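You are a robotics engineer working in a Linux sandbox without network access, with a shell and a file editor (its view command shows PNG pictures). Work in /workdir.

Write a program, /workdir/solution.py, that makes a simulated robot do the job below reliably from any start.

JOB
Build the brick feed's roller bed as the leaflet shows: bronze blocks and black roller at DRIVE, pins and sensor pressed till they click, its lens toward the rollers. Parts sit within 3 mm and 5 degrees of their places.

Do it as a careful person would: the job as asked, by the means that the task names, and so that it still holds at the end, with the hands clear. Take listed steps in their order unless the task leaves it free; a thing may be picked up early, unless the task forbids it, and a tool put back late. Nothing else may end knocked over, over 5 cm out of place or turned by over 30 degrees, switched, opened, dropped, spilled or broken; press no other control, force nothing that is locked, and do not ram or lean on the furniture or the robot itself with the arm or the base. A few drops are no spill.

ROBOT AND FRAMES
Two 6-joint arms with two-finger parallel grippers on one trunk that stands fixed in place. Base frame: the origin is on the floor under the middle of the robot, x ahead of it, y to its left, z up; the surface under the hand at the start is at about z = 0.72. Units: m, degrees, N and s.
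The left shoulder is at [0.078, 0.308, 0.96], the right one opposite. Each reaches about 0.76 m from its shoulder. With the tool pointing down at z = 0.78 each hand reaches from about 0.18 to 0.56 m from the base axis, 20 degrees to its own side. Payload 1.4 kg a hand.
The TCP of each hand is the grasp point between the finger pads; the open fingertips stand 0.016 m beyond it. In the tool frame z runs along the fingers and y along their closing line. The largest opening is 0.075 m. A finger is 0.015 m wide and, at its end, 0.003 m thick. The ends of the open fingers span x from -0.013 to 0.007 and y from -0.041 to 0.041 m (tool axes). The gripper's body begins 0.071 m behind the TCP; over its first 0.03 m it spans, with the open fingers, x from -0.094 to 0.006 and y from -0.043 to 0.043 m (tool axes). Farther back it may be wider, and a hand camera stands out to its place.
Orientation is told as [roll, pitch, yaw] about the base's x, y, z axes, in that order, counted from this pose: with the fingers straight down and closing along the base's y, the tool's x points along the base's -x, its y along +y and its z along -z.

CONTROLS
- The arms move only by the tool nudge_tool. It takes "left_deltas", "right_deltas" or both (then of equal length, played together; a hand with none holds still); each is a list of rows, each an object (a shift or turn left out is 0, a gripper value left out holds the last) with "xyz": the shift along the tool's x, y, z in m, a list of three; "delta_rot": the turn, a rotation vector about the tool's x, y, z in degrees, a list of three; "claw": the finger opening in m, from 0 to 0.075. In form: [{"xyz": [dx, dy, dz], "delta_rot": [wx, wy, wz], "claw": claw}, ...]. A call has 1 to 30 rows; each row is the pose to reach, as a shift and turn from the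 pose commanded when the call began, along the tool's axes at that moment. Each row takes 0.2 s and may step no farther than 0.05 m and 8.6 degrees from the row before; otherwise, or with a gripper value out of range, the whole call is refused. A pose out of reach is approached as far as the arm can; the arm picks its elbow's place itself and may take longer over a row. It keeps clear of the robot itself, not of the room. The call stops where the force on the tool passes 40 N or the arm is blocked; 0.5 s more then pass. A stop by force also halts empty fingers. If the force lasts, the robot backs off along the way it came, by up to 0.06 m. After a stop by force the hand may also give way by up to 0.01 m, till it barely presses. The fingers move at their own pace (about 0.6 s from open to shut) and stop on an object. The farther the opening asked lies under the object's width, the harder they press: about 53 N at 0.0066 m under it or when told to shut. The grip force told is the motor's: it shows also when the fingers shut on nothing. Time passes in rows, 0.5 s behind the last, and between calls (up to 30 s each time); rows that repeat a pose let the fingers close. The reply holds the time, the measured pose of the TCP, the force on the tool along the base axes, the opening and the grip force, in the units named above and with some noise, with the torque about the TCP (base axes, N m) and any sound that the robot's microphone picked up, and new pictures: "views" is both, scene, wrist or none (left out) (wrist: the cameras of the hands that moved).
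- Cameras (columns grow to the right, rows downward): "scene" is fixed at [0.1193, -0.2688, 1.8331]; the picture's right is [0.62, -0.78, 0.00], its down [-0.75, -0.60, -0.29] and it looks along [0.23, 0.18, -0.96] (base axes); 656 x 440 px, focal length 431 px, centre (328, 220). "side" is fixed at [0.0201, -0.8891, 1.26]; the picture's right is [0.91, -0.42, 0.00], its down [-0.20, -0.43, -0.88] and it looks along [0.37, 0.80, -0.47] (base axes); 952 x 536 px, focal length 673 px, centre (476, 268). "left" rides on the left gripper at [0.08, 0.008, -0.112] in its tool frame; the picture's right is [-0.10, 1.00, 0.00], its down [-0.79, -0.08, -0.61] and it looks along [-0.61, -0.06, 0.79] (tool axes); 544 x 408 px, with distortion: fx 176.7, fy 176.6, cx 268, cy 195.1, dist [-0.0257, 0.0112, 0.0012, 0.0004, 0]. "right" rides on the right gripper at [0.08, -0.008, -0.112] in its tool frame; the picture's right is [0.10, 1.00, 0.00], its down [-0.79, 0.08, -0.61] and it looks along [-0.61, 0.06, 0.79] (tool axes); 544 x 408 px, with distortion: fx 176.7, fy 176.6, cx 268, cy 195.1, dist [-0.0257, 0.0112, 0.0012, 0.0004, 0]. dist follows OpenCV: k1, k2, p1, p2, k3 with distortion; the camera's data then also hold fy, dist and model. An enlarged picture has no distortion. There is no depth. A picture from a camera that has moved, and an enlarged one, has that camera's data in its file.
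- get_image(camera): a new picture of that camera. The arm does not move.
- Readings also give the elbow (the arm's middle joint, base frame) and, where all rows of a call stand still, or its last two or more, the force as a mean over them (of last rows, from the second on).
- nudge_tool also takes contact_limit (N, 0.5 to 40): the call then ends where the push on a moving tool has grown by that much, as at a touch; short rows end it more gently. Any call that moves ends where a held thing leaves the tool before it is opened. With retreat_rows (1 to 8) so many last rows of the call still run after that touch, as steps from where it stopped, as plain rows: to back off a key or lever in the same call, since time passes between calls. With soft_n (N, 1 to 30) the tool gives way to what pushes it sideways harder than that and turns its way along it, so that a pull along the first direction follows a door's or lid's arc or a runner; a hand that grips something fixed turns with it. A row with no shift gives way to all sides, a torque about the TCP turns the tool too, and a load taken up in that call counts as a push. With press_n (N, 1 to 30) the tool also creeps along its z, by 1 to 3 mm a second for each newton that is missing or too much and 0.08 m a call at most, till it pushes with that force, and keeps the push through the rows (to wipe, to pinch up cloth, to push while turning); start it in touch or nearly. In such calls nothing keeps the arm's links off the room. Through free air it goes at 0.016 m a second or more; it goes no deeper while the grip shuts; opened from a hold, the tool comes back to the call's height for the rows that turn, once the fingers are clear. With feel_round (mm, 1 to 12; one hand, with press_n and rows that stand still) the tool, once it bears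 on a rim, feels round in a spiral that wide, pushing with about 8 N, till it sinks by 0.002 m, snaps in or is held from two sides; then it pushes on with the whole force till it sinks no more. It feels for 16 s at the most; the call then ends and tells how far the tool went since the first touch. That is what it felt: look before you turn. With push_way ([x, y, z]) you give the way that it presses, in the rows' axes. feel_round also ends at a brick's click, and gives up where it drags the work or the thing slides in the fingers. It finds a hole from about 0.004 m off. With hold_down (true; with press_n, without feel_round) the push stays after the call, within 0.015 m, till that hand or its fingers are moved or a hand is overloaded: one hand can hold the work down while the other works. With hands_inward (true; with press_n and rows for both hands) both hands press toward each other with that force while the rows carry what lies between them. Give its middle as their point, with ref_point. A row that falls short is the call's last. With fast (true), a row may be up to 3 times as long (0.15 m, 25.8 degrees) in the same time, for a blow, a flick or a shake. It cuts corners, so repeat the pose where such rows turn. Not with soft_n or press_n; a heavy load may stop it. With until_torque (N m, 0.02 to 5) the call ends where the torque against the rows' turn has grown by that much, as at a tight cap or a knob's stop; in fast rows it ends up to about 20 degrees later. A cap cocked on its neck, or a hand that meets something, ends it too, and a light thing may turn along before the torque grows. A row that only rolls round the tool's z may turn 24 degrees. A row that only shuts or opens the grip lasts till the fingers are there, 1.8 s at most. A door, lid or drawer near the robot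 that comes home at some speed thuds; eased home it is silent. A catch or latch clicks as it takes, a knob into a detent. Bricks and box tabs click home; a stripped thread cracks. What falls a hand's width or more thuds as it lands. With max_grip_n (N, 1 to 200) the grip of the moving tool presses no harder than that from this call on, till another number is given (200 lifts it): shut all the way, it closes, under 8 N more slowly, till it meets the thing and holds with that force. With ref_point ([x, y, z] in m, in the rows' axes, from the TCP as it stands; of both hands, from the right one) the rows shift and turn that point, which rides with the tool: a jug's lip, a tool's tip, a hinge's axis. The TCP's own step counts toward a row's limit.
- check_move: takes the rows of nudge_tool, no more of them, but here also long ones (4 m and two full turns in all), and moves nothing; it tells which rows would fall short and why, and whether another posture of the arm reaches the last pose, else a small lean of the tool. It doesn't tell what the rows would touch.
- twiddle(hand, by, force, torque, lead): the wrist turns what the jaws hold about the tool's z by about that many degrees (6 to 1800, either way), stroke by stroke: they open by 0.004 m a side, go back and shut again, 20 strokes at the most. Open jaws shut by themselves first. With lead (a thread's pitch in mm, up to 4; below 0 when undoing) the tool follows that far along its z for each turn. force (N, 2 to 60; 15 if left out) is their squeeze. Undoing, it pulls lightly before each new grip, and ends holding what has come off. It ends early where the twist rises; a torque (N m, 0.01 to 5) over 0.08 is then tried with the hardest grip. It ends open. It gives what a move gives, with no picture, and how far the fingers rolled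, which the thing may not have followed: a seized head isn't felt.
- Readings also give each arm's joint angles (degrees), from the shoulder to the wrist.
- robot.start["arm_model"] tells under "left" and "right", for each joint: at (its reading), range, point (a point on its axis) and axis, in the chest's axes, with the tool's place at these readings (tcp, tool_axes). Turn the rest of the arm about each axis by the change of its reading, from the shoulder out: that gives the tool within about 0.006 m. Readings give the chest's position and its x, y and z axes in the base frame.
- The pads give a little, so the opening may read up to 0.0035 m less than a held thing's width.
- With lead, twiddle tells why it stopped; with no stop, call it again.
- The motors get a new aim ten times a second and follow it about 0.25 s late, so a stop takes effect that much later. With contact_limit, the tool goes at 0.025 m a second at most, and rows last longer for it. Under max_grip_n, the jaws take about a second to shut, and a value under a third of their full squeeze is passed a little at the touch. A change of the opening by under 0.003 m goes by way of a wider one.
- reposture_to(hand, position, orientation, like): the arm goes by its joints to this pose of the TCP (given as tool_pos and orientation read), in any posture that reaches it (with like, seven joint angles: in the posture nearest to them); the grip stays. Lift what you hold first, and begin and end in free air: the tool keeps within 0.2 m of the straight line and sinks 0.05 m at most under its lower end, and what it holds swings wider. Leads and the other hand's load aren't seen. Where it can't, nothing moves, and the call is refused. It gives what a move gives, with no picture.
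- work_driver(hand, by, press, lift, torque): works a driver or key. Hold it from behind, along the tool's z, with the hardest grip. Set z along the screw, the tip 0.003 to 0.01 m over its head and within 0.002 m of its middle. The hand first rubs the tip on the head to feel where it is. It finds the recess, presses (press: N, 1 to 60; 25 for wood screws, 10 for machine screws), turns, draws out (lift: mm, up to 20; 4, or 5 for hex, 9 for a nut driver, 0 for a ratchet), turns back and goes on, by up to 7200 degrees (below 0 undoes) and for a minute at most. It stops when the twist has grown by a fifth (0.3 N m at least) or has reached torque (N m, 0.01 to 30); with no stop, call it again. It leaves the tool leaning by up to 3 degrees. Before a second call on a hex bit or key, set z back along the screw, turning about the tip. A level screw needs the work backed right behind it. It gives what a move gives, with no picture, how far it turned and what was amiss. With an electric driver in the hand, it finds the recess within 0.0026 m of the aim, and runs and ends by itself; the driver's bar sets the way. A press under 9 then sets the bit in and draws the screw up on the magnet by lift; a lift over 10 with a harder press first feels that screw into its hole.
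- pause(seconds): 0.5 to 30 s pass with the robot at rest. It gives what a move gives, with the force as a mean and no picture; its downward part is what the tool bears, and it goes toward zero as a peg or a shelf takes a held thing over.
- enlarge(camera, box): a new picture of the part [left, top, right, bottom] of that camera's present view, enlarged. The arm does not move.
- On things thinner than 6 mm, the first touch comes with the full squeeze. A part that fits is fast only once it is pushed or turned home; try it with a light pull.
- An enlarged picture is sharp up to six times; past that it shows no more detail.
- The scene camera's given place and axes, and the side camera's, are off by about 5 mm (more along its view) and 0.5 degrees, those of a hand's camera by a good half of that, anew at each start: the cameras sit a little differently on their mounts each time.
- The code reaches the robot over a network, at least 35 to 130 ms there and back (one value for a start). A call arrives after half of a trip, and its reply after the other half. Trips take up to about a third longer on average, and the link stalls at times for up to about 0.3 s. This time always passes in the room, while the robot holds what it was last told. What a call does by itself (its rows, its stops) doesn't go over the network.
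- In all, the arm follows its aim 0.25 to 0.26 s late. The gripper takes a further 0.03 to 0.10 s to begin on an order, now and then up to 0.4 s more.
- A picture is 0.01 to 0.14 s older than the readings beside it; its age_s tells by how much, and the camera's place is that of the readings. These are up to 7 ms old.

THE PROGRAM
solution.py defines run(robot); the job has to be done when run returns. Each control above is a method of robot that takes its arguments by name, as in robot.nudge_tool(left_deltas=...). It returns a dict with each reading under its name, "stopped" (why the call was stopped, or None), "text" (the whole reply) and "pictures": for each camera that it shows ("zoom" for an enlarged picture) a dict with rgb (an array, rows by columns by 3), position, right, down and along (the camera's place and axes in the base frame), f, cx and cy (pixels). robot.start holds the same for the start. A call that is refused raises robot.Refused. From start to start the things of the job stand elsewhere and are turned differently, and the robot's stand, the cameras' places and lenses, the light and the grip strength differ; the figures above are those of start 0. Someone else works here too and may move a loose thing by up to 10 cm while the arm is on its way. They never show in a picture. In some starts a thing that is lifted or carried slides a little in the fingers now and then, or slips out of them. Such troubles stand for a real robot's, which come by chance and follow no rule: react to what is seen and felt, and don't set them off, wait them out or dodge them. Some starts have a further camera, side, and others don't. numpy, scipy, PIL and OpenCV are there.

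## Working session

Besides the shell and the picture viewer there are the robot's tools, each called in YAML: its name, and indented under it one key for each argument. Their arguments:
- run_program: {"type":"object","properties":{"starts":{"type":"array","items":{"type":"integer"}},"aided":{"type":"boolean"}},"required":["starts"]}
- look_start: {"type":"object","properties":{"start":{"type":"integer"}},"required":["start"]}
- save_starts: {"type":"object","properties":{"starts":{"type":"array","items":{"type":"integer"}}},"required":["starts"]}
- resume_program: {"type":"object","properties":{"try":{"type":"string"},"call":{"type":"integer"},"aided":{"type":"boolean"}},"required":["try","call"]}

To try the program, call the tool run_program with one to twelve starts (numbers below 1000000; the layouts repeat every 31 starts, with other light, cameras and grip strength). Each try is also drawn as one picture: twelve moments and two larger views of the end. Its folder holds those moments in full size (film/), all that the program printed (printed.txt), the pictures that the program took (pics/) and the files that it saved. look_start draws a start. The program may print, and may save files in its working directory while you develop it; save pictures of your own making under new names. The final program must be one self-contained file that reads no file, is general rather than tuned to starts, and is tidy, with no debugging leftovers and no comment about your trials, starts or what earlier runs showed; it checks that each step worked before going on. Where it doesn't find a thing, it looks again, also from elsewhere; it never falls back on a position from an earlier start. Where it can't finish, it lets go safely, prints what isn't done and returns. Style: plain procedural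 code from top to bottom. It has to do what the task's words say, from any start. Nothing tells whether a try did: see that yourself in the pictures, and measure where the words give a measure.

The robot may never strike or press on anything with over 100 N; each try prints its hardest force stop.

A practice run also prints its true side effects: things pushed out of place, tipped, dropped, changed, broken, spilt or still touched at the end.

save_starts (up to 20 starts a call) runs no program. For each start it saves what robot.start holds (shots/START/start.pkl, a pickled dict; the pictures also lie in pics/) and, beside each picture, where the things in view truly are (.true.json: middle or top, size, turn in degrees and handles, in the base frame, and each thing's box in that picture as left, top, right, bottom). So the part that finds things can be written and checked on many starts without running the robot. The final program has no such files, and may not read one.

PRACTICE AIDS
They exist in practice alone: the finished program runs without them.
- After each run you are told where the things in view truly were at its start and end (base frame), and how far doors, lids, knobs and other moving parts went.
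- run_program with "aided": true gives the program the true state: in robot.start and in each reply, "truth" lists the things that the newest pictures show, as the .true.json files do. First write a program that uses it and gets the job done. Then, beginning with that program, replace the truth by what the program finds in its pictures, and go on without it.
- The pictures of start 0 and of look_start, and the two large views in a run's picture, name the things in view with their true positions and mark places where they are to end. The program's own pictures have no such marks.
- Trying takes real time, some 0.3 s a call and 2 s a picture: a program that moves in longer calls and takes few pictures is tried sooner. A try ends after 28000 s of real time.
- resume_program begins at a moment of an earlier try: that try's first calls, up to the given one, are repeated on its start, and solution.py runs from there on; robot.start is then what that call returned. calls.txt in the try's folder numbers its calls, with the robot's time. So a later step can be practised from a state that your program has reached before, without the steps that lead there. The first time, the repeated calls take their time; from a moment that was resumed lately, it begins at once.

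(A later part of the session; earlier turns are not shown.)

```bash
cd /workdir; sed -n 1,300p src/job.py
```

```text
# ------------------------------------------------------------------ taking a part

# For each family: how wide a close view of it is (mm), how much of its outline must show in one, and how hard it is gripped (N).
VIEW_SIZE = {"block": 70, "pin": 75, "sensor": 85, "roller": 230, "bar": 230}
LEAST_SHARE = {"block": 0.62, "pin": 0.58, "sensor": 0.5, "roller": 0.52, "bar": 0.6}
GRIP = {"block": 40, "pin": 40, "sensor": 40, "roller": 50, "bar": 50}


def backed_off(tool, millimetres):
    """The tool pose drawn back upward, between the planes of its fingers."""
    return pose(unit(EZ - tool[2, 1] * tool[:3, 1]) * millimetres * MM) @ tool


def lens_faced(view, hand, T):
    """The sensor's pose T, or the one like it that has the lens where the view shows red."""
    per_mm = pixels_per_mm(view, T[:3, 3])
    red = grown(colour_masks(view, hand)["red"], 1.2 * per_mm)
    worth = np.where(red, 1.0, -1.0 * ~silhouette(view, [(fingers_shape(ARMS[hand]["width"] - 1.5), true_pose(hand))], per_mm))
    poses = [T @ turn(EZ, a) @ flip for flip in (UPRIGHT, OVER) for a in (0, 90, 180, 270)]
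    areas = [(stencil(view, KINDS["sensor"], P, (np.zeros(2), red.shape[::-1]), 1)["red"] * worth).sum() / per_mm ** 2 for P in poses]
    log("lens", np.array(areas))
    return poses[int(np.argmax(areas))] if max(areas) > areas[0] + 8 else T


def look_at(robot, hand, thing, mm, least):
    """Looks at a loose part that is known to about so many millimetres. False if it isn't there like that."""
    T, shape, kind = thing["T"], thing["shape"], family(thing["kind"])
    level = np.abs(T[2, :3]).max() > 0.995 or kind == "roller" and abs(T[2, 0]) < 0.05
    doubt, above = thing.pop("doubt", 0), (corners_of(shape, T)[:, 2].min() - BENCH) / MM
    flat = level and not np.any(doubt) and above < max(9, 3 + 1.5 * KINDS[thing["kind"]].get("stand", 0))
    tilt, yaw = 1 if flat else 3 * mm, min(2.5 * mm, 60 * mm * MM / shape["radius"])
    view = close_view(robot, hand, carry(T, shape["middle"]), VIEW_SIZE[kind] + 15 * mm)
    spread = spread_in(spread_of((mm, mm, 0.7 if flat else mm), (tilt, tilt, yaw)), pose(T[:3, 3]), T)
    seen = sight(hand, view, thing, spread + doubt, LEAST_SHARE[kind] + least, 2 if flat else 5 + 5 * np.any(doubt))
    seen = seen and (sinking(shape, raised(thing["T"], 4), solids([WORLD["frame"]])) > 1.5).mean() < 0.15
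    if seen and kind == "sensor":
        thing["T"] = lens_faced(view, hand, thing["T"])
    return seen


def squared(name, grip):
    """A part's pose in the fingers, turned and centred so that both pads lie flat on it."""
    middle, axes = KINDS[name]["shape"]["middle"], grip[:3, :3]
    axes = Rotation.align_vectors([EY], [axes @ closing_axis(name, grip)])[0].as_matrix() @ axes
    return pose(carry(grip, middle) * (1, 0, 1) - axes @ middle, axes)


def look_in_hand(robot, hand, *guesses):
    """Finds how the held part sits in the fingers. False if it can't be made out."""
    arm, tool = ARMS[hand], true_pose(hand)
    thing, guesses, fits = arm["held"], [arm["grip"], *guesses], []
    view = close_view(robot, hand, carry(held_pose(hand), thing["shape"]["middle"]), VIEW_SIZE[family(thing["kind"])])
    swung = [shift(z=10) @ turn(EY, swing) @ shift(z=-10) @ arm["grip"] for swing in (20, -20, 45, -45)]
    least = LEAST_SHARE[family(thing["kind"])]
    flat = [(1, 0.35, squared(thing["kind"], arm["grip"]))] * int(thing["shape"]["radius"] < 0.05)
    for play, skew, grip in flat + [(1, 1.5, grip) for grip in guesses] + [(3, 4.5, grip) for grip in guesses + swung]:
        spread = spread_in(spread_of((1.5 * play, 0.6 * play, 1.5 * play), (skew, 3 * play, skew)), shift(z=10), grip)
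        seen, _, share = locate(view, thing["shape"], tool @ grip, spread, in_the_way(hand, thing), 3 * play)
        fits.append((share + 0.04 * (skew < 1), seen))
        if share > least + (0.2 if skew < 1 else 0.11):
            break
    share, seen = max(fits, key=lambda fit: fit[0])
    if share > least:
        seen = lens_faced(view, hand, seen) if thing["kind"] == "sensor" else seen
        note("in hand", inverse(held_pose(hand)) @ seen, seen)
        arm["grip"], thing["T"] = inverse(tool) @ seen, seen
    return share > least


def check_hold(robot, hand, *guesses):
    if not look_in_hand(robot, hand, *guesses):
        raise Mishap(f"a {ARMS[hand]['held']['kind']} is not in the fingers as it should be")


def look_again(robot, hand, thing):
    """Searches round a part that is not as it was believed to be."""
    WORLD["things"] = without(WORLD["things"], thing)
    if not search_near(robot, hand, thing["kind"], thing["T"][:3, 3], 150 + 1.5 * VIEW_SIZE[family(thing["kind"])]):
        WORLD["mirages"].append(thing)
        raise Mishap(f"a {thing['kind']} is not where it was")


def pick(robot, thing, to_go, rough):
    """Takes a part in the way that is cheapest to finish from. Gives the hand that holds it, or None if it needs a new plan."""
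    name, (planned, hand, tool, width, opening) = thing["kind"], best_grasp(thing, to_go, rough)
    arm = ARMS[hand]
    bring_up(robot, hand)
    WORLD["trying"] = tool
    travel(robot, hand, backed_off(tool, 55), opening)
    if not look_at(robot, hand, thing, 2.5, 0.06):
        WORLD["shunned"].append(tool)
        return look_again(robot, hand, thing)
    cost, hand, tool, width, opening = best_grasp(thing, to_go, rough, [hand], tool)
    log("TAKE", hand, cost, "lean", np.arccos(-tool[2, 2]) / DEG, "cant", np.arcsin(tool[2, 1]) / DEG, "open", opening, "q", joints_to(hand, tool))
    if cost > planned + 1.5 and (not np.isfinite(cost) or best_grasp(thing, to_go, rough)[0] < cost - 1):
        return None
    grasp = inverse(thing["T"]) @ tool
    travel(robot, hand, backed_off(tool, 55), opening, needless=15)
    glide(robot, hand, backed_off(tool, 28), claw=opening)
    look_at(robot, hand, thing, 1.5, 0)
    if np.linalg.norm(pose_twist(inverse(tool) @ thing["T"] @ grasp)[3:]) > 40 * DEG:
        return None
    tool = WORLD["trying"] = thing["T"] @ grasp
    settle(robot, hand, backed_off(tool, 22), (1.3, 1.3, 5))
    glide(robot, hand, backed_off(tool, 1), 0.2)
    settle(robot, hand, tool, (2, 2, 1.6), 3)
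    note("grasp miss", inverse(tool) @ true_pose(hand), tool)
    squeeze(robot, hand, 0, max_grip_n=GRIP[family(name)])
    if not width - 4.5 < arm["width"] < opening - 3:
        raise Mishap(f"the fingers missed a {name}")
    as_it_lay = inverse(true_pose(hand)) @ thing["T"]
    arm.update(held=thing, grip=squared(name, as_it_lay), taken_at=true_pose(hand), taken_from=thing["T"])
    glide(robot, hand, raised(true_pose(hand), 35))
    check_hold(robot, hand, as_it_lay)
    return hand


# ------------------------------------------------------------------ bringing a part within reach

def shove(robot, thing):
    """Slides a part toward open bench with the shut fingertips. False if there is no way to."""
    cost, hand, tool, tip, step, down = best_shove(thing)
    if not np.isfinite(cost):
        return False
    log("SHOVE", hand, cost, "lean", np.arccos(-tool[2, 2] * 0.9999) / DEG, "step", step / MM, "down", down, "q", joints_to(hand, tool))
    bring_up(robot, hand)
    WORLD["shunned"].append(tool)
    over = (top_of(thing)[2] - carry(tool, tip)[2]) / MM
    clear = max(over + 20, 12 - headroom(obstacles(), tool[None], hand_points(hand, 30))[0, -1])
    for move, height, mm in ((travel, 25, 2.5), (glide, 0, 1.5)):
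        move(robot, hand, raised(tool, clear + height), claw=30)
        before = top_of(thing)
        if not look_at(robot, hand, thing, mm, 0):
            look_again(robot, hand, thing)
            return True
        tool = pose(top_of(thing) - before) @ tool
    squeeze(robot, hand, 0)
    settle(robot, hand, raised(tool, clear), (1.5, 1.5, 5), 3)
    settle(robot, hand, raised(tool, over + 6), (1.5, 1.5, 3), 3)
    bear(robot, hand, raised(tool, -down), -down * EZ, tip, 6)
    if true_pose(hand)[2, 3] > tool[2, 3] + 9 * MM:
        raise Mishap(f"the fingertips do not get down to a {thing['kind']}")
    log("shove from", (true_pose(hand)[:3, 3] - tool[:3, 3]) / MM, ARMS[hand]["force"])
    bear(robot, hand, pose(step) @ raised(tool, -down), 0.7 * unit(step) - down * EZ, tip, 14)
    log("shove to", (true_pose(hand)[:3, 3] - tool[:3, 3]) / MM, ARMS[hand]["force"])
    glide(robot, hand, raised(pose(-0.15 * step) @ true_pose(hand), clear), 0.3)
    squeeze(robot, hand, 30)
    survey(robot)
    return True


def peek(robot, hand, thing, tool):
    """Looks past the bar in the hand at a part that may have slid, turned or tumbled. Gives it as it lies now."""
    travel(robot, hand, best_peek(hand, thing, tool))
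    if look_at(robot, hand, thing, 4, 0.06):
        return thing
    look_again(robot, hand, thing)
    return WORLD["things"][-1]


def rake(robot, thing, to_go):
    """Draws a part that the hands can't reach toward open bench with the end of a loose bar. False if there is no way to."""
    bars = without(of_kind(WORLD["things"], "bar"), thing)
    strokes = rake_strokes(thing) if bars else []
    if not strokes:
        return False
    grasps = grasps_of("bar")[0]
    costs = grasp_costs("bar", np.vstack([poses for _, poses in strokes]), obstacles(), (grasps[:, 0, 0] < -0.3) & (grasps[:, 0, 3] < 0.05))
    raking = np.min([cost + np.tensordot(STROKE_WEIGHTS, three, 1) for (cost, _), three in zip(strokes, np.split(costs, len(strokes)))], 0)
    cost, bar = min(((best_grasp(bar, raking, False)[0], bar) for bar in bars), key=lambda pair: pair[0])
    log("RAKE", cost)
    hand = pick(robot, bar, raking, False) if np.isfinite(cost) else None
    if hand is None:
        return np.isfinite(cost)
    arm = ARMS[hand]
    WORLD["things"].append(dict(bar, T=arm["taken_from"]))
    thing = peek(robot, hand, thing, best_stroke(hand, thing)[0] @ inverse(arm["grip"]))
    for _ in range(6):
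        check_hold(robot, hand)
        short, on, end = best_stroke(hand, thing) @ inverse(arm["grip"])
        log("q", joints_to(hand, on))
        tip = carry(inverse(on), top_of(thing))
        travel(robot, hand, short)
        glide(robot, hand, raised(end, 22))
        glide(robot, hand, raised(on, 18), 0.3)
        settle(robot, hand, raised(on, 14), (2, 2, 3), 3)
        for tool, rows in ((on, 5), (end, 14)):
            bear(robot, hand, raised(tool, -2), -(1 + 0.5 * (thing["kind"] == "bronze block")) * EZ, tip, rows)
            log("rake at", (carry(true_pose(hand), tip) - carry(tool, tip)) / MM, arm["force"])
        glide(robot, hand, raised(end, 26), 0.3)
        glide(robot, hand, short)
        thing["T"] = end @ inverse(on) @ thing["T"]
        thing = peek(robot, hand, thing, short)
        log("raked to", thing["T"])
        if best_grasp(thing, to_go, False)[0] < 3:
            break
    put_back(robot, hand)
    survey(robot)
    return True


# ------------------------------------------------------------------ putting a part down

def let_go(robot, hand):
    arm = ARMS[hand]
    ease(robot, hand)
    arm["held"]["T"], arm["held"] = held_pose(hand), None
    squeeze(robot, hand, min(arm["width"] + 9, 75), max_grip_n=200)
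    glide(robot, hand, backed_off(true_pose(hand), 35), 0.3)


def put_down(robot, hand, T):
    """Sets the held part down at the pose T."""
    arm, thing = ARMS[hand], ARMS[hand]["held"]
    WORLD["trying"] = T @ inverse(arm["grip"])
    travel(robot, hand, backed_off(WORLD["trying"], 40))
    look_in_hand(robot, hand)
    if np.linalg.norm(pose_twist(inverse(T) @ WORLD["trying"] @ arm["grip"])[3:]) > 8 * DEG:
        T = resting(thing["shape"], WORLD["trying"] @ arm["grip"], corners_of(thing["shape"], T)[:, 2].min())
    glide(robot, hand, backed_off(T @ inverse(arm["grip"]), 7), 0.3)
    bear(robot, hand, raised(T, -1) @ inverse(arm["grip"]), -EZ, arm["grip"][:3, 3])
    note("set down", inverse(T) @ held_pose(hand), T)
    let_go(robot, hand)
    thing["T"] = righted(thing, corners_of(thing["shape"], T)[:, 2].min())


def put_back(robot, hand):
    """Lays the held part down where it was taken: as it lay if the arm reaches that, else tilted as it now sits in the fingers."""
    arm, shape = ARMS[hand], ARMS[hand]["held"]["shape"]
    tool = arm["taken_from"] @ inverse(arm["grip"])
    within_reach = np.linalg.norm(true_pose(hand, joints_to(hand, tool))[:3, 3] - tool[:3, 3]) < 2 * MM
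    tilted = resting(shape, arm["taken_at"] @ arm["grip"], corners_of(shape, arm["taken_from"])[:, 2].min())
    put_down(robot, hand, arm["taken_from"] if within_reach else tilted)


def righted(thing, level):
    """The resting pose that a part falls to on a level."""
    T, kind = thing["T"], family(thing["kind"])
    ups = [unit(T[2, :3] * ((1, 1, 0) if kind == "pin" else (0, 1, 1)))] if kind in ("pin", "roller") else [*np.eye(3), *-np.eye(3)]
    up = max(ups, key=lambda u: u @ T[2, :3])
    return resting(thing["shape"], pose(T[:3, 3], Rotation.align_vectors([EZ], [T[:3, :3] @ up])[0].as_matrix() @ T[:3, :3]), level)


# ------------------------------------------------------------------ putting a part in

# For each family (mm): how far below its middle it goes in first and how far to each side, how high over its seat it is when it
# meets the frame, and under what height it has entered.
ENTRY = {"block": (12.75, 0, 25.7, 21.5), "roller": (0, 0, 26, 14.5), "bar": (4.8, 60, 7.5, 3.8), "pin": (28, 0, 19.5, 12), "sensor": (20.6, 0, 9.6, 5.5)}
CLICKING = ("pin", "sensor")


def look_at_frame(robot, hand, point):
    """Makes the arm's model right round a point of the frame."""
    return any(sight(hand, close_view(robot, hand, point, size), WORLD["frame"], spread_of(0.05, 0.02), 0.55) for size in (170, 330))


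def press_down(robot, hand, tool, point, forces):
    """Presses harder and harder at a point of the tool, until something snaps home or the arm can do no more."""
    try:
        for force in forces:
            if not WORLD["snapped"]:
                bear(robot, hand, tool, -force * EZ, point)
                log("press", force, (true_pose(hand)[:3, 3] - tool[:3, 3]) / MM, "F", ARMS[hand]["force"])
    except Mishap:
        command(robot, hand, ARMS[hand]["q"])
    bear(robot, hand, tool, -0.5 * EZ, point)


def entry_tool(hand, entry, height, aside, leaning=1.0):
    """The tool pose that holds the part's nose so many millimetres over and beside its seat."""
    axes = entry["upright"][:3, :3] @ Rotation.from_rotvec(entry["lean"] * leaning).as_matrix()
    return pose(entry["seat"] + (height * EZ + aside) * MM - axes @ entry["nose"], axes) @ inverse(ARMS[hand]["grip"])


def entry_miss(hand, entry):
    """How far the held part's nose is from its seat, counting the higher end of a long part (mm)."""
    T = held_pose(hand)
    return (carry(T, entry["nose"]) - entry["seat"]) / MM + entry["span"] * abs(T[2, 0]) * EZ


def push_in(robot, hand, entry, height, aside, force, leaning=1.0):
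    """Pushes the held part toward a height over its seat. Gives the height that it gets to."""
    bear(robot, hand, entry_tool(hand, entry, height, aside, leaning), force, carry(ARMS[hand]["grip"], entry["nose"]), 6)
    log("push", height, np.array(force), "->", entry_miss(hand, entry), "F", ARMS[hand]["force"])
    return entry_miss(hand, entry)[2]


def peck(robot, hand, entry, aside):
    """Lowers the held part once. Blocks and rollers come down with their low end clear of the wall and slide up to it. True if it enters."""
    top, deep, side = entry["top"], entry["deep"], entry["side"]
    settle(robot, hand, entry_tool(hand, entry, top + 5, aside + 3 * side), (1.2 if side.any() else 0.8, 0.8, 2.5))
    log("hover", aside, entry_miss(hand, entry), "F", ARMS[hand]["force"], "turn", pose_twist(true_pose(hand) @ inverse(entry_tool(hand, entry, top, aside)))[3:] / DEG)
    for weight in (0, 0.7, 1.4):
        height = push_in(robot, hand, entry, top - 3, aside + 3 * side, -weight * EZ)
        if height < top - 0.3:
            break
    for sideways, down in ((0.7, 1.0), (1.2, 2.0 if side.any() else 3.0)):
        off = (entry_miss(hand, entry) - aside) * (1, 1, 0)
```

```bash
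cd /workdir; sed -n 301,530p src/job.py; cat src/hooks.py; cat drops.py
```

```text
        way = side if side.any() else unit(off) * (np.linalg.norm(off) > 1.2 and height > top - 4)
        if way.any() and height > deep:
            height = push_in(robot, hand, entry, top - 1.5 if height > top - 4 else height, aside, -sideways * way - (0.3 + weight) * EZ)
        if height > deep:
            height = push_in(robot, hand, entry, min(top - 6.3, deep + 1), aside, -0.4 * way - (down + weight / 2) * EZ)
    return height < deep


def try_in(robot, hand, place, release, attempt):
    """Pecks round the place with the held part, turned as in the pose release, and sinks it in. True if it is in."""
    arm, name = ARMS[hand], ARMS[hand]["held"]["kind"]
    kind = family(name)
    if kind in ("block", "sensor"):
        place, release = (turned(T, EZ, (0, 2, -2)[attempt]) for T in (place, release))
    upright = nearest_alike(name, place, release)
    below, span, top, deep = ENTRY[kind]
    nose, lean = -below * MM * EZ * np.sign(upright[2, 2] + 1e-6), pose_twist(inverse(upright) @ release)[3:]
    side = unit(np.cross(upright[:3, :3] @ lean, EZ)) * {"block": 1, "roller": -1}.get(kind, 0)
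    entry = dict(upright=upright, lean=lean, nose=nose, seat=carry(upright, nose), span=span, top=top, side=side,
                 deep=deep + (kind == "bar") * 3.5 * np.linalg.norm(lean))
    WORLD.update(trying=entry_tool(hand, entry, top, 0), snapped=False)
    if travel(robot, hand, entry_tool(hand, entry, top + 25, 0), needless=32):
        look_at_frame(robot, hand, entry["seat"])
    glide(robot, hand, entry_tool(hand, entry, top + 9, 3 * side))
    look_at_frame(robot, hand, entry["seat"])
    check_hold(robot, hand)
    if np.linalg.norm(pose_twist(inverse(true_pose(hand)) @ entry_tool(hand, entry, top, 0))[3:]) > 25 * DEG:
        return False
    glide(robot, hand, entry_tool(hand, entry, top + 6, 3 * side))
    way = np.cross(side, EZ) if side.any() else unit((entry["seat"] - (true_pose(hand) @ arm["mount"])[:3, 3]) * (1, 1, 0))
    angles = (0, 180) if side.any() else np.array((180, 0, 90, 270)) + 45 * attempt
    if not any(peck(robot, hand, entry, aside) for aside in [0 * EZ] + [(2.3 + 0.8 * attempt) * carry(turn(EZ, a), way) for a in angles]):
        return False
    aside = entry_miss(hand, entry) * (1, 1, 0)
    if kind == "block":
        for leaning, sideways in ((0.3, 0), (-0.3, 0.5), (0.5, -0.5)):
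            if push_in(robot, hand, entry, 13, aside, sideways * side - (1 + 2 * abs(sideways)) * EZ, leaning) < 17.5:
                break
    elif kind in CLICKING:
        if np.linalg.norm(aside) < 6:
            press_down(robot, hand, entry_tool(hand, entry, 1, aside, 0.3), carry(arm["grip"], nose), (3, 7, 11, 15))
        if WORLD["snapped"]:
            return True
        look_at_frame(robot, hand, entry["seat"])
    else:
        push_in(robot, hand, entry, 0, aside, -EZ, kind == "bar")
    if kind == "roller":
        entry.update(span=70, deep=8)
    look_in_hand(robot, hand)
    log("in at", entry_miss(hand, entry))
    miss = entry_miss(hand, entry)
    return miss[2] < entry["deep"] + (-1 if kind == "block" else 1) and np.linalg.norm(miss[:2]) < (3.5 if kind in CLICKING else 7)


def work_in(robot, hand, place, maps):
    """Works the held part into its place, in a new way each time it sticks."""
    name = ARMS[hand]["held"]["kind"]
    goals = release_poses(name, place)
    for attempt in range(3):
        k, cost = best_release(hand, goals, maps)
        if not np.isfinite(cost):
            break
        release = goals[k][0]
        log("PUT", hand, cost, inverse(WORLD["frame"]["T"]) @ release, "q", joints_to(hand, release @ inverse(ARMS[hand]["grip"])))
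        if try_in(robot, hand, place, release, attempt):
            return
        goals[k] = (release, goals[k][1] + 0.15)
    raise Mishap(f"a {name} does not go in")


def seat_gap(robot, hand, thing, place):
    """Looks at a part that was let into its place. Gives how far it is from sitting there (mm); depth counts less, as it shows less."""
    name, shape, kind = thing["kind"], thing["shape"], family(thing["kind"])
    place = nearest_alike(name, place, thing["T"])
    look_at_frame(robot, hand, place[:3, 3])
    view, fits = close_view(robot, hand, place[:3, 3] + 5 * MM * EZ, VIEW_SIZE[kind] + 25), []
    for T, mm, degrees in ((raised(place, 1), (0.7, 0.7, 4), 1.5), (thing["T"], (3, 3, 7), min(8, 0.25 / shape["radius"]))):
        fits.append(locate(view, shape, T, spread_in(spread_of(mm, degrees), pose(T[:3, 3]), T), in_the_way(hand, thing), 4))
    thing["T"], _, share = fits[int(fits[1][2] > fits[0][2] + 0.05)]
    note("seat", inverse(place) @ thing["T"], place)
    if share < LEAST_SHARE[kind]:
        raise Mishap(f"a {name} is not in its place")
    ends = min(shape["radius"], 0.07) * np.array([EX, -EX] if kind in ("bar", "roller") else [EZ / 2, -EZ / 2] if kind == "pin" else [EX / 2, -EX / 2, EY / 2, -EY / 2])
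    off, ray = (carry(thing["T"], ends) - carry(place, ends)) / MM, unit(place[:3, 3] - view["T"][:3, 3])
    return np.linalg.norm(off - 0.55 * np.outer(off @ ray, ray), axis=1).max()


def press_home(robot, hand, thing, place):
    """Presses a part into its seat with the fingertips."""
    kind, top = family(thing["kind"]), top_of(thing)
    opening = 14 * (kind == "block")
    tools, tips = fingertip_poses(pose(top, place[:3, :3] if kind == "block" else np.eye(3)), (90, 270) if kind == "block" else range(0, 360, 15), range(-20, 46, 5))
    costs = tool_costs(hand, raised(tools, 3), opening, obstacles(thing))[0] + np.abs(tools[:, 2, 0] + 0.17) / 2
    if np.isfinite(costs.min()):
        tool, tip = tools[costs.argmin()], tips[costs.argmin()]
        log("HOME", hand, costs.min(), "q", joints_to(hand, tool))
        travel(robot, hand, raised(tool, 25), opening)
        look_at_frame(robot, hand, top)
        settle(robot, hand, raised(tool, 5), (0.8, 0.8, 2.5))
        press_down(robot, hand, raised(tool, -3), tip, (1.5, 6, 11, 16, 21) if kind in CLICKING else (1.5, 4))
        glide(robot, hand, raised(tool, 35), 0.3, claw=45)


def seat(robot, hand, thing, place):
    """Makes sure of a part that has entered its place. From then on it counts as a piece of the frame."""
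    gap = seat_gap(robot, hand, thing, place)
    for _ in range(2):
        log("gap", gap, WORLD["snapped"])
        over_it = gap < 15 and np.linalg.norm(thing["T"][:2, 3] - place[:2, 3]) < 4.5 * MM
        if over_it and (not WORLD["snapped"] if family(thing["kind"]) in CLICKING else gap > 2.2):
            press_home(robot, hand, thing, place)
            gap = seat_gap(robot, hand, thing, place)
    if gap < 2.6 or gap < 4 and WORLD["snapped"] and family(thing["kind"]) in CLICKING:
        thing["T"], frame = place, WORLD["frame"]
        frame["shape"] = joined(solids([frame, thing]), frame["T"])
        WORLD.update(things=without(WORLD["things"], thing), built=WORLD["built"] + [thing])
        log("BUILT", thing["kind"])


# ------------------------------------------------------------------ the job

STEPS = ["bronze block", "nylon block", "drive roller", "steel roller", "bar", "pin", "sensor"]


def move_one(robot, name):
    """Brings one part of a kind into its place, or a step nearer to it."""
    if not of_kind(WORLD["things"], name):
        search_bench(robot, name)
    thing, cost, to_go, rough, stops, onward = best_plan(name)
    place = next((place for place in open_places(name) if near_any(place, [thing], 8)), None)
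    if place is not None and np.isfinite(cost) and not thing.get("rechecked"):
        _, hand, tool, _, opening = best_grasp(thing, to_go, rough)
        thing["rechecked"] = True
        bring_up(robot, hand)
        travel(robot, hand, backed_off(tool, 45), opening)
        return seat(robot, hand, thing, place)
    if cost > 9 and shove(robot, thing) or cost > 5.5 and not on_frame(thing) and rake(robot, thing, to_go):
        return
    if not np.isfinite(cost):
        WORLD["mirages"].append(thing)
        raise Mishap(f"a {name} can't be reached")
    hand = pick(robot, thing, to_go, rough)
    if hand is None:
        return
    maps, places = obstacles(), open_places(name)
    direct, place = min(((best_release(hand, release_poses(name, place), maps)[1] + 0.3 * (place[0, 3] < WORLD["frame"]["T"][0, 3]), place)
                         for place in places), key=lambda pair: pair[0])
    if direct > 1.6:
        if not len(stops):
            _, stops, onward = ways_on(name, places, maps, 2)
        stop, roundabout = best_stopover(hand, stops, onward, maps)
        log("direct", direct, "roundabout", roundabout)
        if roundabout < direct:
            return put_down(robot, hand, stop)
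    work_in(robot, hand, place, maps)
    let_go(robot, hand)
    seat(robot, hand, thing, place)


def free_hand(robot, hand):
    """Gets a hand empty and clear of everything after a mishap."""
    arm = ARMS[hand]
    command(robot, hand, in_range(arm["q"] + arm["droop"]))
    if not arm["held"]:
        squeeze(robot, hand, min(arm["width"] + 6, 75), max_grip_n=200)
    glide(robot, hand, raised(true_pose(hand), 35), 0.3, contact_limit=30)
    command(robot, hand, in_range(arm["q"] + arm["droop"]))
    if arm["width"] < 3:
        arm["held"] = None
    if arm["held"]:
        look_in_hand(robot, hand)
        name, maps = arm["held"]["kind"], obstacles()
        stops = stopovers(name, maps, rests_of(name))
        stop, cost = best_stopover(hand, stops, [T[2, 2] < 0.9 for T in stops], maps)
        back = family(name) in ("roller", "bar") and arm["taken_at"][2, 3] < BENCH + 0.035 or not np.isfinite(cost)
        put_down(robot, hand, arm["taken_at"] @ arm["grip"] if back else stop)


def clear_hands(robot):
    for hand, arm in ARMS.items():
        if arm["held"] or np.abs(arm["q"] - PARKED).max() > 6:
            free_hand(robot, hand)
        park(robot, hand)


def build(robot):
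    """Fits the parts in the leaflet's order. After a mishap it frees the hands and surveys the bench anew."""
    fresh = bool(WORLD["things"])
    for name in dev_steps(STEPS):
        moves, mishaps = 0, 0
        while len(of_kind(WORLD["built"], name)) < KINDS[name]["count"]:
            moves += 1
            if moves > 16 + 6 * KINDS[name]["count"] or mishaps > 9 + KINDS[name]["count"]:
                return
            try:
                WORLD["trying"] = None
                if not fresh:
                    if "ground" in WORLD:
                        clear_hands(robot)
                    survey(robot)
                    fresh = True
                move_one(robot, name)
                checkpoint()
            except (Mishap, robot.Refused) as mishap:
                print("Trying again:", mishap)
                log("MISHAP", mishap)
                WORLD["shunned"] += [WORLD["trying"]] * (WORLD["trying"] is not None)
                fresh, mishaps = False, mishaps + 1


def run(robot):
    if not resume():
        for hand in SIDE:
            wake(robot, hand)
    build(robot)
    for _ in range(3):
        try:
            clear_hands(robot)
            break
        except (Mishap, robot.Refused) as mishap:
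            print("Trying again:", mishap)
    left = {name: KINDS[name]["count"] - len(of_kind(WORLD["built"], name)) for name in STEPS}
    print("Not done: " + ", ".join(f"{count} x {name}" for name, count in left.items() if count) if any(left.values()) else "The roller bed is built.")


# ---- development hooks (not part of the final program)
import time as _time, traceback as _tb, pickle as _pickle, os as _os
_LOG = open('log.txt', 'w', buffering=1); _N = {'call': 0, 'pic': 0, 't0': _time.time()}
np.set_printoptions(suppress=True, linewidth=220, precision=1)
def _f(x):
    if isinstance(x, np.ndarray) and x.shape == (4, 4): return str(pose_twist(x) / np.r_[[MM] * 3, [DEG] * 3])
    return '%.2f' % x if isinstance(x, (float, np.floating)) else str(x)
def log(*a): print(_N['call'], *map(_f, a), file=_LOG)
def note(what, D, T=None):
    if T is not None: R = pose(axes=T[:3, :3]); D = R @ D @ inverse(R)
    log(what, D)
class _Proxy:
    def __init__(s, r): s.r = r; s.start = r.start; s.Refused = r.Refused
    def __getattr__(s, name):
        def call(**k):
            r = getattr(s.r, name)(**k); _N['call'] += 1
            if 'truth' in r: _N['truth'] = r['truth']
            if name != 'enlarge':
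                h = k.get('hand') or ('left' if 'left_deltas' in k else 'right')
                o = {a: b for a, b in k.items() if 'deltas' not in a and a not in ('position', 'orientation', 'like', 'hand')}
                if o or r.get('stopped') or any(w in r['text'] for w in ('click', 'thud', 'crack', 'sound', 'heard')):
                    log('  >', name, h[0], o, 'F', np.array(r[h + '_force']), 'w', 1000 * r[h + '_width'], 'g', r[h + '_grip_force'], 'STOP' if r['stopped'] else '',
                        ' | '.join(l for l in r['text'].split('\n') if not l.startswith(('left_', 'right_', 'chest', 'truth', '- ', 'time', 'left joints', 'right joints')))[:420])
                _RAW.append((_N['call'], name, k, {a: b for a, b in r.items() if a not in ('pictures', 'truth')}, {g: (ARMS[g].get('aim'), ARMS[g]['droop'].copy()) for g in ARMS}))
            return r
        return call
_RAW = []
def _draw(view, shape, T, others, im, col):
    for u in outline(view, shape, T, others, 900)['uv']:
        x, y = np.round(u).astype(int); im[y, x] = col
_locate = locate
def locate(view, shape, T, spread, others=(), rounds=2):
    out = _locate(view, shape, T, spread, others, rounds)
    if view['rgb'].shape[1] == 544 and 400 < view['rgb'].shape[0] < 415:
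        name = next((k for k in KINDS if KINDS[k]['shape'] is shape), 'tips' if shape is TIPS else 'frame').split()[-1]
        im = (255 * (view['rgb'][:, :, ::-1] / 255.) ** 0.75).astype(np.uint8); _draw(view, shape, out[0], others, im, (255, 0, 255))
        _N['pic'] += 1; cv2.imwrite('o%04d_%d_%s.jpg' % (_N['call'], _N['pic'] % 10, name), im, [cv2.IMWRITE_JPEG_QUALITY, 93])
        R = pose(axes=T[:3, :3]); log('  see', name, out[2], R @ inverse(T) @ out[0] @ inverse(R))
        _SEEN.append((_N['call'], name, {k: v for k, v in view.items() if k not in ('memo', 'rgb')}, T, spread, [({k: s[k] for k in ('planes', 'first', 'middle', 'radius', 'pieces')}, t) for s, t in others if np.linalg.norm(t[:3, 3] - T[:3, 3]) < 0.22 + s['radius']], out))
    return out
_SEEN = []
def _strip(ts): return [{k: v for k, v in t.items() if k != 'shape'} for t in ts]
def checkpoint():
    W = dict(WORLD, things=_strip(WORLD['things']), built=_strip(WORLD['built']), mirages=_strip(WORLD['mirages'])); W.pop('frame'); W.pop('overview', 0)
    import zlib; open('state%d.z' % _N['call'], 'wb').write(zlib.compress(_pickle.dumps((W, {h: dict(a, lens=dict(a['lens'], memo={}, rgb=a['lens']['rgb'] * 0)) for h, a in ARMS.items()}, _N['scene'])), 1)); log('checkpoint')
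def resume():
    if not RESUME: return False
    import zlib, base64; W, A, _N['scene'] = _pickle.loads(zlib.decompress(base64.b64decode(RESUME))); WORLD.update(W); ARMS.update(A)
    for t in WORLD['things'] + WORLD['built'] + WORLD['mirages']: t['shape'] = FRAME if t['kind'] == 'frame' else KINDS[t['kind']]['shape']
    fr = WORLD['frame'] = WORLD['things'][0]; _N['proxy'].start = dict(_N['proxy'].start, pictures={'scene': _N['scene']}); _N['call'] = RESUME_CALL
    g = globals(); mg = map_ground; g['map_ground'] = lambda: 'overview' in WORLD and mg()
    for t in WORLD['built']: fr['shape'] = joined(solids([fr, t]), fr['T'])
    return True
_run = run
def run(robot):
    _N['proxy'] = _Proxy(robot)
    if not RESUME and 'scene' not in robot.start.get('pictures', {}): _N['proxy'].start = dict(robot.start, pictures=robot.get_image(camera='scene')['pictures'])
    if not RESUME: _N['scene'] = dict(_N['proxy'].start['pictures']['scene']); _N['scene']['rgb'] = _N['scene']['rgb'] * 0
    try: _run(_N['proxy'])
    except BaseException: log(_tb.format_exc()); print('crash')
    log('end', _time.time() - _N['t0']); _pickle.dump((_RAW, _SEEN, WORLD.get('frame', {}).get('T')), open('raw.pkl', 'wb'))
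def dev_steps(steps): return DEV_STEPS(steps) if 'DEV_STEPS' in globals() else steps

# ---- practice only: drop carried parts now and then
import sys as _sys
_DROP = {'block': 0.08, 'roller': 0.22, 'bar': 0.3, 'pin': 0.17, 'sensor': 0.35}
_drive = drive
def drive(robot, hand, path, claw=None, **options):
    arm = ARMS[hand]
    if arm['held'] and _sys._getframe(2).f_code.co_name == 'travel' and _sys._getframe(3).f_code.co_name == 'try_in' and len(path) > 9:
        rng = _N.setdefault('rng', np.random.default_rng(int(abs(WORLD['frame']['T'][1, 3]) * 1e7)))
        if rng.random() < _DROP[family(arm['held']['kind'])]:
            k = int(len(path) * rng.uniform(0.45, 0.95))
            _drive(robot, hand, path[:k]); log('DROP', arm['held']['kind'], inverse(WORLD['frame']['T']) @ held_pose(hand))
            _drive(robot, hand, [path[k - 1]] * 3, arm['width'] + 8); _drive(robot, hand, [raised_q(hand, 40)] if 0 else between(hand, arm['aim'], joints_to(hand, raised(true_pose(hand), 25)) + arm['droop'])); _drive(robot, hand, [arm['aim']] * 5, 0)
            raise Mishap('practice drop')
    return _drive(robot, hand, path, claw, **options)
```

```bash
cd /workdir; ls runs | tail -14; grep -n -B12 -A6 "STOP" runs/025_start48/log.txt | cut -c1-260 | head -90
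```

```text
022_start47
022_start50
023_start15
024_start11
025_start35
025_start36
025_start38
025_start41
025_start42
025_start43
025_start44
025_start46
025_start48
025_start49
3-6   > nudge_tool r {'views': 'wrist'} F [0.7 0.2 0.2] w 75.20 g 0.00  
4-7   see tips 0.98 [-0.5 -0.4  2.6  0.1 -0.1 -0.2]
5-24 plan bronze block 0 0.27 [304.6  79.5 732.4]
6-26   see frame 0.94 [-2.3 -6.7 -0.3 -0.9 -0.3 -0.1]
7-28   see frame 0.90 [ 1.9 -0.7  1.3  0.  -0.1 -0.2]
8-30   see frame 0.54 [-2.9  2.2 -1.3  0.   0.3  0.3]
9-32   see frame 0.93 [-0.   2.3  0.6  0.5  0.1 -0.2]
10-34   see block 0.95 [-1.5  5.6  4.6  0.6 -0.4  0. ]
11-34 TAKE right 0.27 lean 9.61 cant 0.11 open 34.90 q [ 56.5  52.3  80.6  46.5 100.5  91.2]
12-36   see block 0.94 [-1.4  0.8  0.7 -0.4 -0.6  0.1]
13-40 grasp miss [-1.5 -0.1  0.3 -0.   0.   0.1]
14-41   > nudge_tool r {'max_grip_n': 40} F [-0.1 -1.1  1.8] w 18.20 g 34.70  
15:42   > nudge_tool r {} F [-0.8  0.2 -0.4] w 0.00 g 11.10 STOP stopped in row 5 (right hand): the held thing left the tool; the commanded pose is now the measured one
16-42 MISHAP stopped in row 5 (right hand): the held thing left the tool; the commanded pose is now the measured one
17-44   > nudge_tool r {'contact_limit': 30} F [-0.4 -0.8 -0.8] w 0.00 g 11.80  
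18-63 plan bronze block 0 0.27 [301.4  76.5 732.4]
19-66   see block 0.94 [ 1.3  3.   0.8 -0.1 -0.7 -0.2]
20-66 TAKE right 0.29 lean 9.86 cant -0.06 open 34.90 q [ 59.8  51.6  81.9  44.9  81.2 -84.4]
21-68   see block 0.00 [-0.  0.  0. -0. -0. -0.]
--
409-519 DROP steel roller [ -1.8 -17.6  61.9   0.6  -3.1   8.3]
410-522 MISHAP practice drop
411-524   > nudge_tool r {'contact_limit': 30} F [-1.7  0.1 -1.2] w 0.00 g 12.50  
412-542 plan steel roller 0 0.33 [ 522.9 -122.8  784.1]
413-544   see roller 0.87 [-0.  -0.9 -7.3  4.7 -1.2 -0. ]
414-544 TAKE right 0.44 lean 32.55 cant 3.15 open 52.40 q [21.3 40.6 99.5  7.  93.5 10.3]
415-546   see roller 0.86 [ 0.2 -0.1 -0.8  0.7 -0.1 -0.1]
416-550 grasp miss [-0.1  0.1  1.5 -0.1 -0.1  0.1]
417-551   > nudge_tool r {'max_grip_n': 50} F [-0.2  0.   1.8] w 35.10 g 45.80  
418-553   see roller 0.82 [-0.6 -0.1 -0.5  0.6  0.5  0.1]
419-553 in hand [-0.6 -0.1 -0.5  0.6  0.5  0.1]
420-553 PUT right 0.26 [  0.  -30.   50.7   0.   -5.   -0. ] q [ 22.7  40.1 102.8   3.6 104.2  19. ]
421:554   > nudge_tool r {} F [  5.7   1.2 -10. ] w 35.00 g 45.50 STOP stops so far: 1, the hardest at 46 N | stopped in row 4 (right hand): the force on the tool passed its limit at 46 N (the readings are from after the stop); the commanded pose is now the me
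422-554 MISHAP stopped in row 4 (right hand): the force on the tool passed its limit at 46 N (the readings are from after the stop); the commanded pose is now the measured one
423-556   > nudge_tool r {'contact_limit': 30} F [ 15.    4.9 -32.6] w 35.00 g 45.90  stops so far: 1, the hardest at 46 N
424-558   see roller 0.80 [ 0.9 -0.2 -1.8  0.7 -1.6 -0.1]
425-558 in hand [ 0.9 -0.2 -1.8  0.7 -1.6 -0.1]
426:559   > nudge_tool r {} F [ 0.6  0.3 -1.6] w 35.00 g 45.80 STOP stops so far: 2, the hardest at 46 N | stopped in row 4 (right hand): the force on the tool passed its limit at 44 N (the readings are from after the stop); the commanded pose is now the measu
427-559 MISHAP stopped in row 4 (right hand): the force on the tool passed its limit at 44 N (the readings are from after the stop); the commanded pose is now the measured one
428-561   > nudge_tool r {'contact_limit': 30} F [-0.9 -0.7 -3. ] w 34.80 g 45.90  stops so far: 2, the hardest at 46 N
429-563   see roller 0.82 [-0.4  0.1 -0.2  0.6 -3.  -0.2]
430-563 in hand [-0.4  0.1 -0.2  0.6 -3.  -0.2]
431-565   see roller 0.87 [ 0.   0.3  0.1  0.1 -0.1  0.1]
432-565 in hand [ 0.   0.3  0.2  0.1 -0.1  0.1]
--
632-812 in hand [-1.8 -1.   1.8  0.7 -1.2 -0.8]
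633-812 PUT left 0.14 [ 70.  122.   77.5   0.    0.  -70. ] q [ 19.1  54.4  78.7  -1.5  47.7 -29.7]
634-815   see frame 0.90 [ 2.   2.9 -3.6  0.1 -0.   0.2]
635-817   see frame 0.93 [ 0.6 -0.3 -1.3 -0.  -0.1 -0. ]
636-818   see pin 0.95 [ 0.9 -0.4 -0.2  0.6 -0.3  0. ]
637-818 in hand [ 0.9 -0.4 -0.2  0.3  0.5  0. ]
638-819 hover [0. 0. 0.] [-0.8 -0.2 24. ] F [ 2.  -1.4  0.2] turn [-0.1  0.4 -0. ]
639-820 push 16.50 [0. 0. 0.] -> [ 0.4 -1.1 17.4] F [ 0.3 -0.3  1. ]
640-821 push 13.00 [-0.  0. -1.] -> [-0.4  0.7 12.3] F [0.7 1.  2.5]
641-822 push 13.00 [ 0. -0. -3.] -> [-1.4  0.6  9.9] F [-0.9  0.2  2.5]
642-823 press 3 [ 0.  -0.7  0.9] F [-1.7  1.4  6.2]
643-824 press 7 [-0.1  0.1 -1.9] F [ 0.8 -0.1  8.5]
644:825   > nudge_tool l {} F [-0.4  0.6  0.4] w 14.30 g 38.50 STOP stops so far: 3, the hardest at 46 N | stopped in row 5 (left hand): the arm was blocked; the commanded pose is now the measured one
645-828   see frame 0.91 [ 0.4 -0.8 -1.9  0.2 -0.1  0.1]
646-829   see pin 1.00 [ 0.8  0.3  0.1  0.8 -0.2  0. ]
647-829 in hand [0.1 0.1 0.1 0.7 0.3 0. ]
648-829 in at [-0.9  1.7  2.1]
649-831   > nudge_tool l {'max_grip_n': 200} F [ 1.8 -0.8 -0.4] w 23.40 g 0.10  stops so far: 3, the hardest at 46 N
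650-833   see frame 0.90 [ 0.7  0.5  0.  -0.1 -0.1 -0. ]
--
781-1026 push 16.50 [-0.  -0.  -1.4] -> [ 2.9 -4.5 21.3] F [-0.7 -0.2  3.2]
782-1027 push 18.00 [-0.2  0.7 -1.7] -> [ 3.3 -3.3 20.7] F [-2.1  0.7  3.7]
783-1028 push 13.00 [-0.1  0.4 -1.7] -> [ 3.9 -4.4 20.7] F [-1.1  0.8  4.2]
784-1029 push 18.00 [-0.6  1.  -1.7] -> [ 3.3 -4.3 20.8] F [-0.1  0.9  4.7]
785-1030 push 13.00 [-0.2  0.3 -3.7] -> [ 2.9 -4.3 19.8] F [-1.2  1.7  5.8]
786-1032 hover [1.2 1.9 0. ] [ 1.4  2.5 25.9] F [ 0.3  0.3 -0.5] turn [ 0.1 -0.   0.4]
787-1033 push 16.50 [0. 0. 0.] -> [-0.8  2.2 17.4] F [-1.6  3.4  1.8]
788-1034 push 18.00 [ 0.7 -0.1 -0.3] -> [-0.2  2.7 17.6] F [-2.8  1.9  0.7]
789-1035 push 13.00 [ 0.4 -0.  -1. ] -> [-0.6  2.5 15.4] F [-2.7  3.4  3.6]
790-1036 push 13.00 [ 0. -0. -3.] -> [-2.2  1.8 10.4] F [-0.8  0.9  2.3]
791-1037 press 3 [-1.9 -1.   5.2] F [-3.2  3.   5.3]
792-1038 press 7 [-2.  -0.8  2.8] F [-2.1  0.3  9. ]
793:1039   > nudge_tool l {} F [0.3 1.1 1.7] w 14.40 g 35.10 STOP heard: snap | stops so far: 4, the hardest at 46 N | stopped in row 5 (left hand): the arm was blocked; the commanded pose is now the measured one
794-1043   > nudge_tool l {'max_grip_n': 200} F [-1.  -0.6 -0.2] w 23.60 g 0.00  stops so far: 4, the hardest at 46 N
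795-1045   see frame 0.89 [-1.5  0.3  4.1 -0.3 -0.1  0.6]
796-1046   see pin 0.99 [-0.  -0.5 -1.  -0.3 -0.8  0.1]
797-1046   see pin 0.96 [ 1.9 -1.9 -4.1 -0.2 -0.3  2.6]
798-1046 seat [-0.  -0.5  0.  -0.3 -0.8  0.1]
799-1046 gap 0.46 True
```

```bash
cd /workdir; grep -n -E "STOP|MISHAP|DROP|TAKE|PUT|BUILT" runs/025_start41/log.txt | cut -c1-300 | sed -n 30,110p
```

```text
316:336 TAKE right 0.26 lean 6.08 cant -0.02 open 52.40 q [ -1.2  55.1  75.4  43.8  82.3 -89. ]
322:345 PUT right 0.34 [ 0.  30.  50.7 10.  -5.   0.4] q [27.  58.6 61.8 39.6 84.  29.8]
323:346 DROP steel roller [  16.3 -124.6  108.5    1.8   -2.2   41.3]
324:349 MISHAP practice drop
329:376 TAKE right 2.54 lean 11.39 cant 11.33 open 42.00 q [ 23.3  64.4  57.4  61.1  81.3 -54.6]
335:384 PUT right 0.59 [ 0.  30.  50.7 10.  -5.   0.4] q [22.9 67.4 46.7 47.8 71.9 25.7]
344:395   > nudge_tool r {} F [ 4.6  2.1 -1.2] w 35.30 g 54.10 STOP stops so far: 1, the hardest at 40 N | stopped in row 18 (right hand): the force on the tool passed its limit at 40 N (the readings are from after the stop); the commanded pose is now the measured one
345:395 MISHAP stopped in row 18 (right hand): the force on the tool passed its limit at 40 N (the readings are from after the stop); the commanded pose is now the measured one
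349:400   > nudge_tool r {} F [ 1.5  0.6 -0.4] w 35.30 g 53.70 STOP stops so far: 2, the hardest at 40 N | stopped in row 8 (right hand): the arm was blocked; the commanded pose is now the measured one
350:400 MISHAP stopped in row 8 (right hand): the arm was blocked; the commanded pose is now the measured one
351:402   > nudge_tool r {'contact_limit': 30} F [3.9 0.8 1.4] w 35.30 g 53.70 STOP stops so far: 2, the hardest at 40 N | stopped in row 9 (right hand): the force on the tool changed by as much as was asked; the commanded pose now lies on the row's line, as far along as the tool got
360:436 TAKE right 0.97 lean 28.11 cant 11.18 open 43.95 q [ 13.7  53.6  79.2  41.1  60.4 -62.6]
366:447 PUT right 0.24 [  0.   30.   50.7 -10.   -5.   -0.4] q [ 34.   47.4  84.7  16.2 104.8  32.7]
386:464 BUILT steel roller
390:467 TAKE right 0.25 lean 6.06 cant 0.34 open 52.40 q [ -1.2  42.5 100.1  32.2  82.6 -89.2]
396:474 PUT right 0.20 [  0.  -90.   50.7  -0.   -5.    0. ] q [17.4 51.4 74.4 38.5 91.3 19.4]
424:501 BUILT steel roller
428:504 TAKE right 0.39 lean 14.87 cant -10.07 open 52.40 q [ -2.9  61.6  63.2  40.2  77.  -90.7]
434:511 PUT right 0.21 [  0.  -30.   50.7  10.   -5.    0.4] q [24.5 51.6 74.4 33.8 93.9 26. ]
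454:529 BUILT steel roller
458:532 TAKE left 0.32 lean 30.15 cant 0.21 open 28.50 q [ 27.3  47.9  96.   11.2 104.9  24.4]
464:539 PUT left 0.33 [-70.    0.   62.7  -3.9  -3.9  89.9] q [ 39.2  53.   72.   34.4  71.7 -46.7]
483:557 BUILT bar
487:562 TAKE right 1.07 lean 49.96 cant 1.35 open 25.90 q [ 54.7  71.8  53.3  13.  126.2  44.8]
493:571 PUT right 0.93 [ 70.   0.  62.  -0.  -0. -90.] q [ 13.8  69.9  43.6  47.6  39.5 -66.6]
510:592 PUT right 0.63 [ 70.    0.   62.7   3.9  -3.9 -89.9] q [ 15.   59.3  65.2  28.3  43.5 -66.8]
532:620 PUT right 1.00 [ 70.   0.  62.  -0.  -0. -90.] q [ 14.3  64.6  54.1  39.   42.3 -66.8]
564:666 MISHAP a bar does not go in
574:703 TAKE right 1.31 lean 29.61 cant 1.69 open 25.90 q [ 54.7  73.1  41.2  39.2 110.9  52.4]
580:713 PUT right 0.35 [70.  0. 62.  0.  0. 90.] q [ 13.7  67.   42.1  57.1  59.8 -71.3]
581:714   > nudge_tool r {} F [-3.  -2.1 -0.5] w 15.70 g 54.30 STOP stops so far: 3, the hardest at 40 N | stopped in row 20 (right hand): the arm was blocked; the commanded pose is now the measured one
582:714 MISHAP stopped in row 20 (right hand): the arm was blocked; the commanded pose is now the measured one
583:716   > nudge_tool r {'contact_limit': 30} F [3.6 4.3 0. ] w 15.70 g 54.30 STOP stops so far: 3, the hardest at 40 N | stopped in row 8 (right hand): the force on the tool changed by as much as was asked; the commanded pose now lies on the row's line, as far along as the tool got
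586:719   > nudge_tool r {} F [ 3.5  3.2 -0.9] w 15.70 g 54.30 STOP stops so far: 4, the hardest at 40 N | stopped in row 8 (right hand): the force on the tool passed its limit at 40 N (the readings are from after the stop); the commanded pose is now the measured one
587:719 MISHAP stopped in row 8 (right hand): the force on the tool passed its limit at 40 N (the readings are from after the stop); the commanded pose is now the measured one
588:721   > nudge_tool r {'contact_limit': 30} F [ 0.4 -0.7  0.1] w 15.60 g 54.00 STOP stops so far: 4, the hardest at 40 N | stopped in row 10 (right hand): the force on the tool changed by as much as was asked; the commanded pose now lies on the row's line, as far along as the tool got
591:724   > nudge_tool r {} F [ 2.5  2.3 -0.9] w 15.60 g 53.60 STOP stops so far: 5, the hardest at 40 N | stopped in row 8 (right hand): the force on the tool passed its limit at 40 N (the readings are from after the stop); the commanded pose is now the measured one
592:724 MISHAP stopped in row 8 (right hand): the force on the tool passed its limit at 40 N (the readings are from after the stop); the commanded pose is now the measured one
593:726   > nudge_tool r {'contact_limit': 30} F [3.9 3.3 1.4] w 15.60 g 54.10 STOP stops so far: 6, the hardest at 40 N | stopped in row 9 (right hand): the force on the tool passed its limit at 40 N (the readings are from after the stop); the commanded pose is now the measured one
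602:760 TAKE right 1.36 lean 54.58 cant 2.52 open 25.90 q [ 60.8  63.3  73.4   1.3 133.   49.9]
608:768 PUT right 0.50 [ 70.   0.  62.  -0.  -0. -90.] q [  6.8  63.9  57.   43.1  35.7 -75.4]
629:788 BUILT bar
633:793 TAKE left 0.34 lean 34.65 cant -0.08 open 32.40 q [ 43.5  34.1 128.7 -13.4  80.7 -14.9]
639:800 PUT left 0.13 [ -70.   122.    77.5   -0.    -0.  -100. ] q [ 9.6 58.  85.  41.6 36.2 89.7]
640:801 DROP pin [-166.    76.4   73.9   70.   -44.1 -139. ]
641:804 MISHAP practice drop
645:831 TAKE right 0.35 lean 35.01 cant 0.23 open 32.40 q [ 24.4  20.6 151.  -22.2  62.4 -41.2]
651:838 PUT right 0.15 [  70.  -122.    77.5    0.     0.    80. ] q [-6.6 64.3 68.7 36.6 34.3 97.6]
671:858 BUILT pin
675:861 TAKE left 0.55 lean 22.18 cant -0.10 open 32.40 q [  4.9  42.7 115.   33.   71.   69.7]
681:868 PUT left 0.18 [ 70.  122.   77.5   0.    0.  -70. ] q [ 12.3  56.3  84.   -8.9  40.4 -30.8]
692:882   > nudge_tool l {} F [ 0.9 -0.2  0.7] w 14.70 g 32.30 STOP heard: snap | stops so far: 7, the hardest at 40 N | stopped in row 5 (left hand): the arm was blocked; the commanded pose is now the measured one
700:889 BUILT pin
704:894 TAKE right 0.51 lean 19.85 cant 0.32 open 32.40 q [44.2 55.2 84.3 43.9 70.7 62.3]
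710:902 PUT right 0.37 [-70.  122.   78.2   0.    5.    0. ] q [ 57.7  41.5 110.7 -27.5 137.6  35.3]
730:924 BUILT pin
734:926 TAKE right 1.20 lean 30.44 cant -0.59 open 35.40 q [ 48.6  19.6 152.  -27.7  83.4  -7.4]
741:934 PUT right 0.26 [ -70.  -122.    77.5    0.     0.    80. ] q [-10.8  48.7 112.7  18.9  23.6  89.2]
742:935 DROP pin [-166.2  -30.5  103.8  -55.4  -23.2  117.1]
743:938 MISHAP practice drop
747:964 TAKE right 0.37 lean 24.33 cant -0.06 open 32.40 q [ 37.4  43.9 111.9  36.4  71.7  43.4]
753:971 PUT right 0.17 [ -70.  -122.    77.5    0.     0.    50. ] q [  1.3  23.9 149.7 -54.3  45.1 -23.7]
786:1004 BUILT pin
791:1006 TAKE right 1.11 lean 30.21 cant -0.46 open 42.40 q [ 26.8  31.2 119.5  32.4 117.4 108.9]
799:1014 PUT right 0.25 [102.   0.  71.   0.   0. 180.] q [ 25.7  64.9  45.2  35.8 101.3  24.3]
816:1028 BUILT sensor
819:1031   > nudge_tool r {'contact_limit': 30} F [ 3.9  2.4 -0.7] w 34.20 g 0.00 STOP stops so far: 7, the hardest at 40 N | stopped in row 19 (right hand): the force on the tool changed by as much as was asked; the commanded pose now lies on the row's line, as far along as the tool got
```

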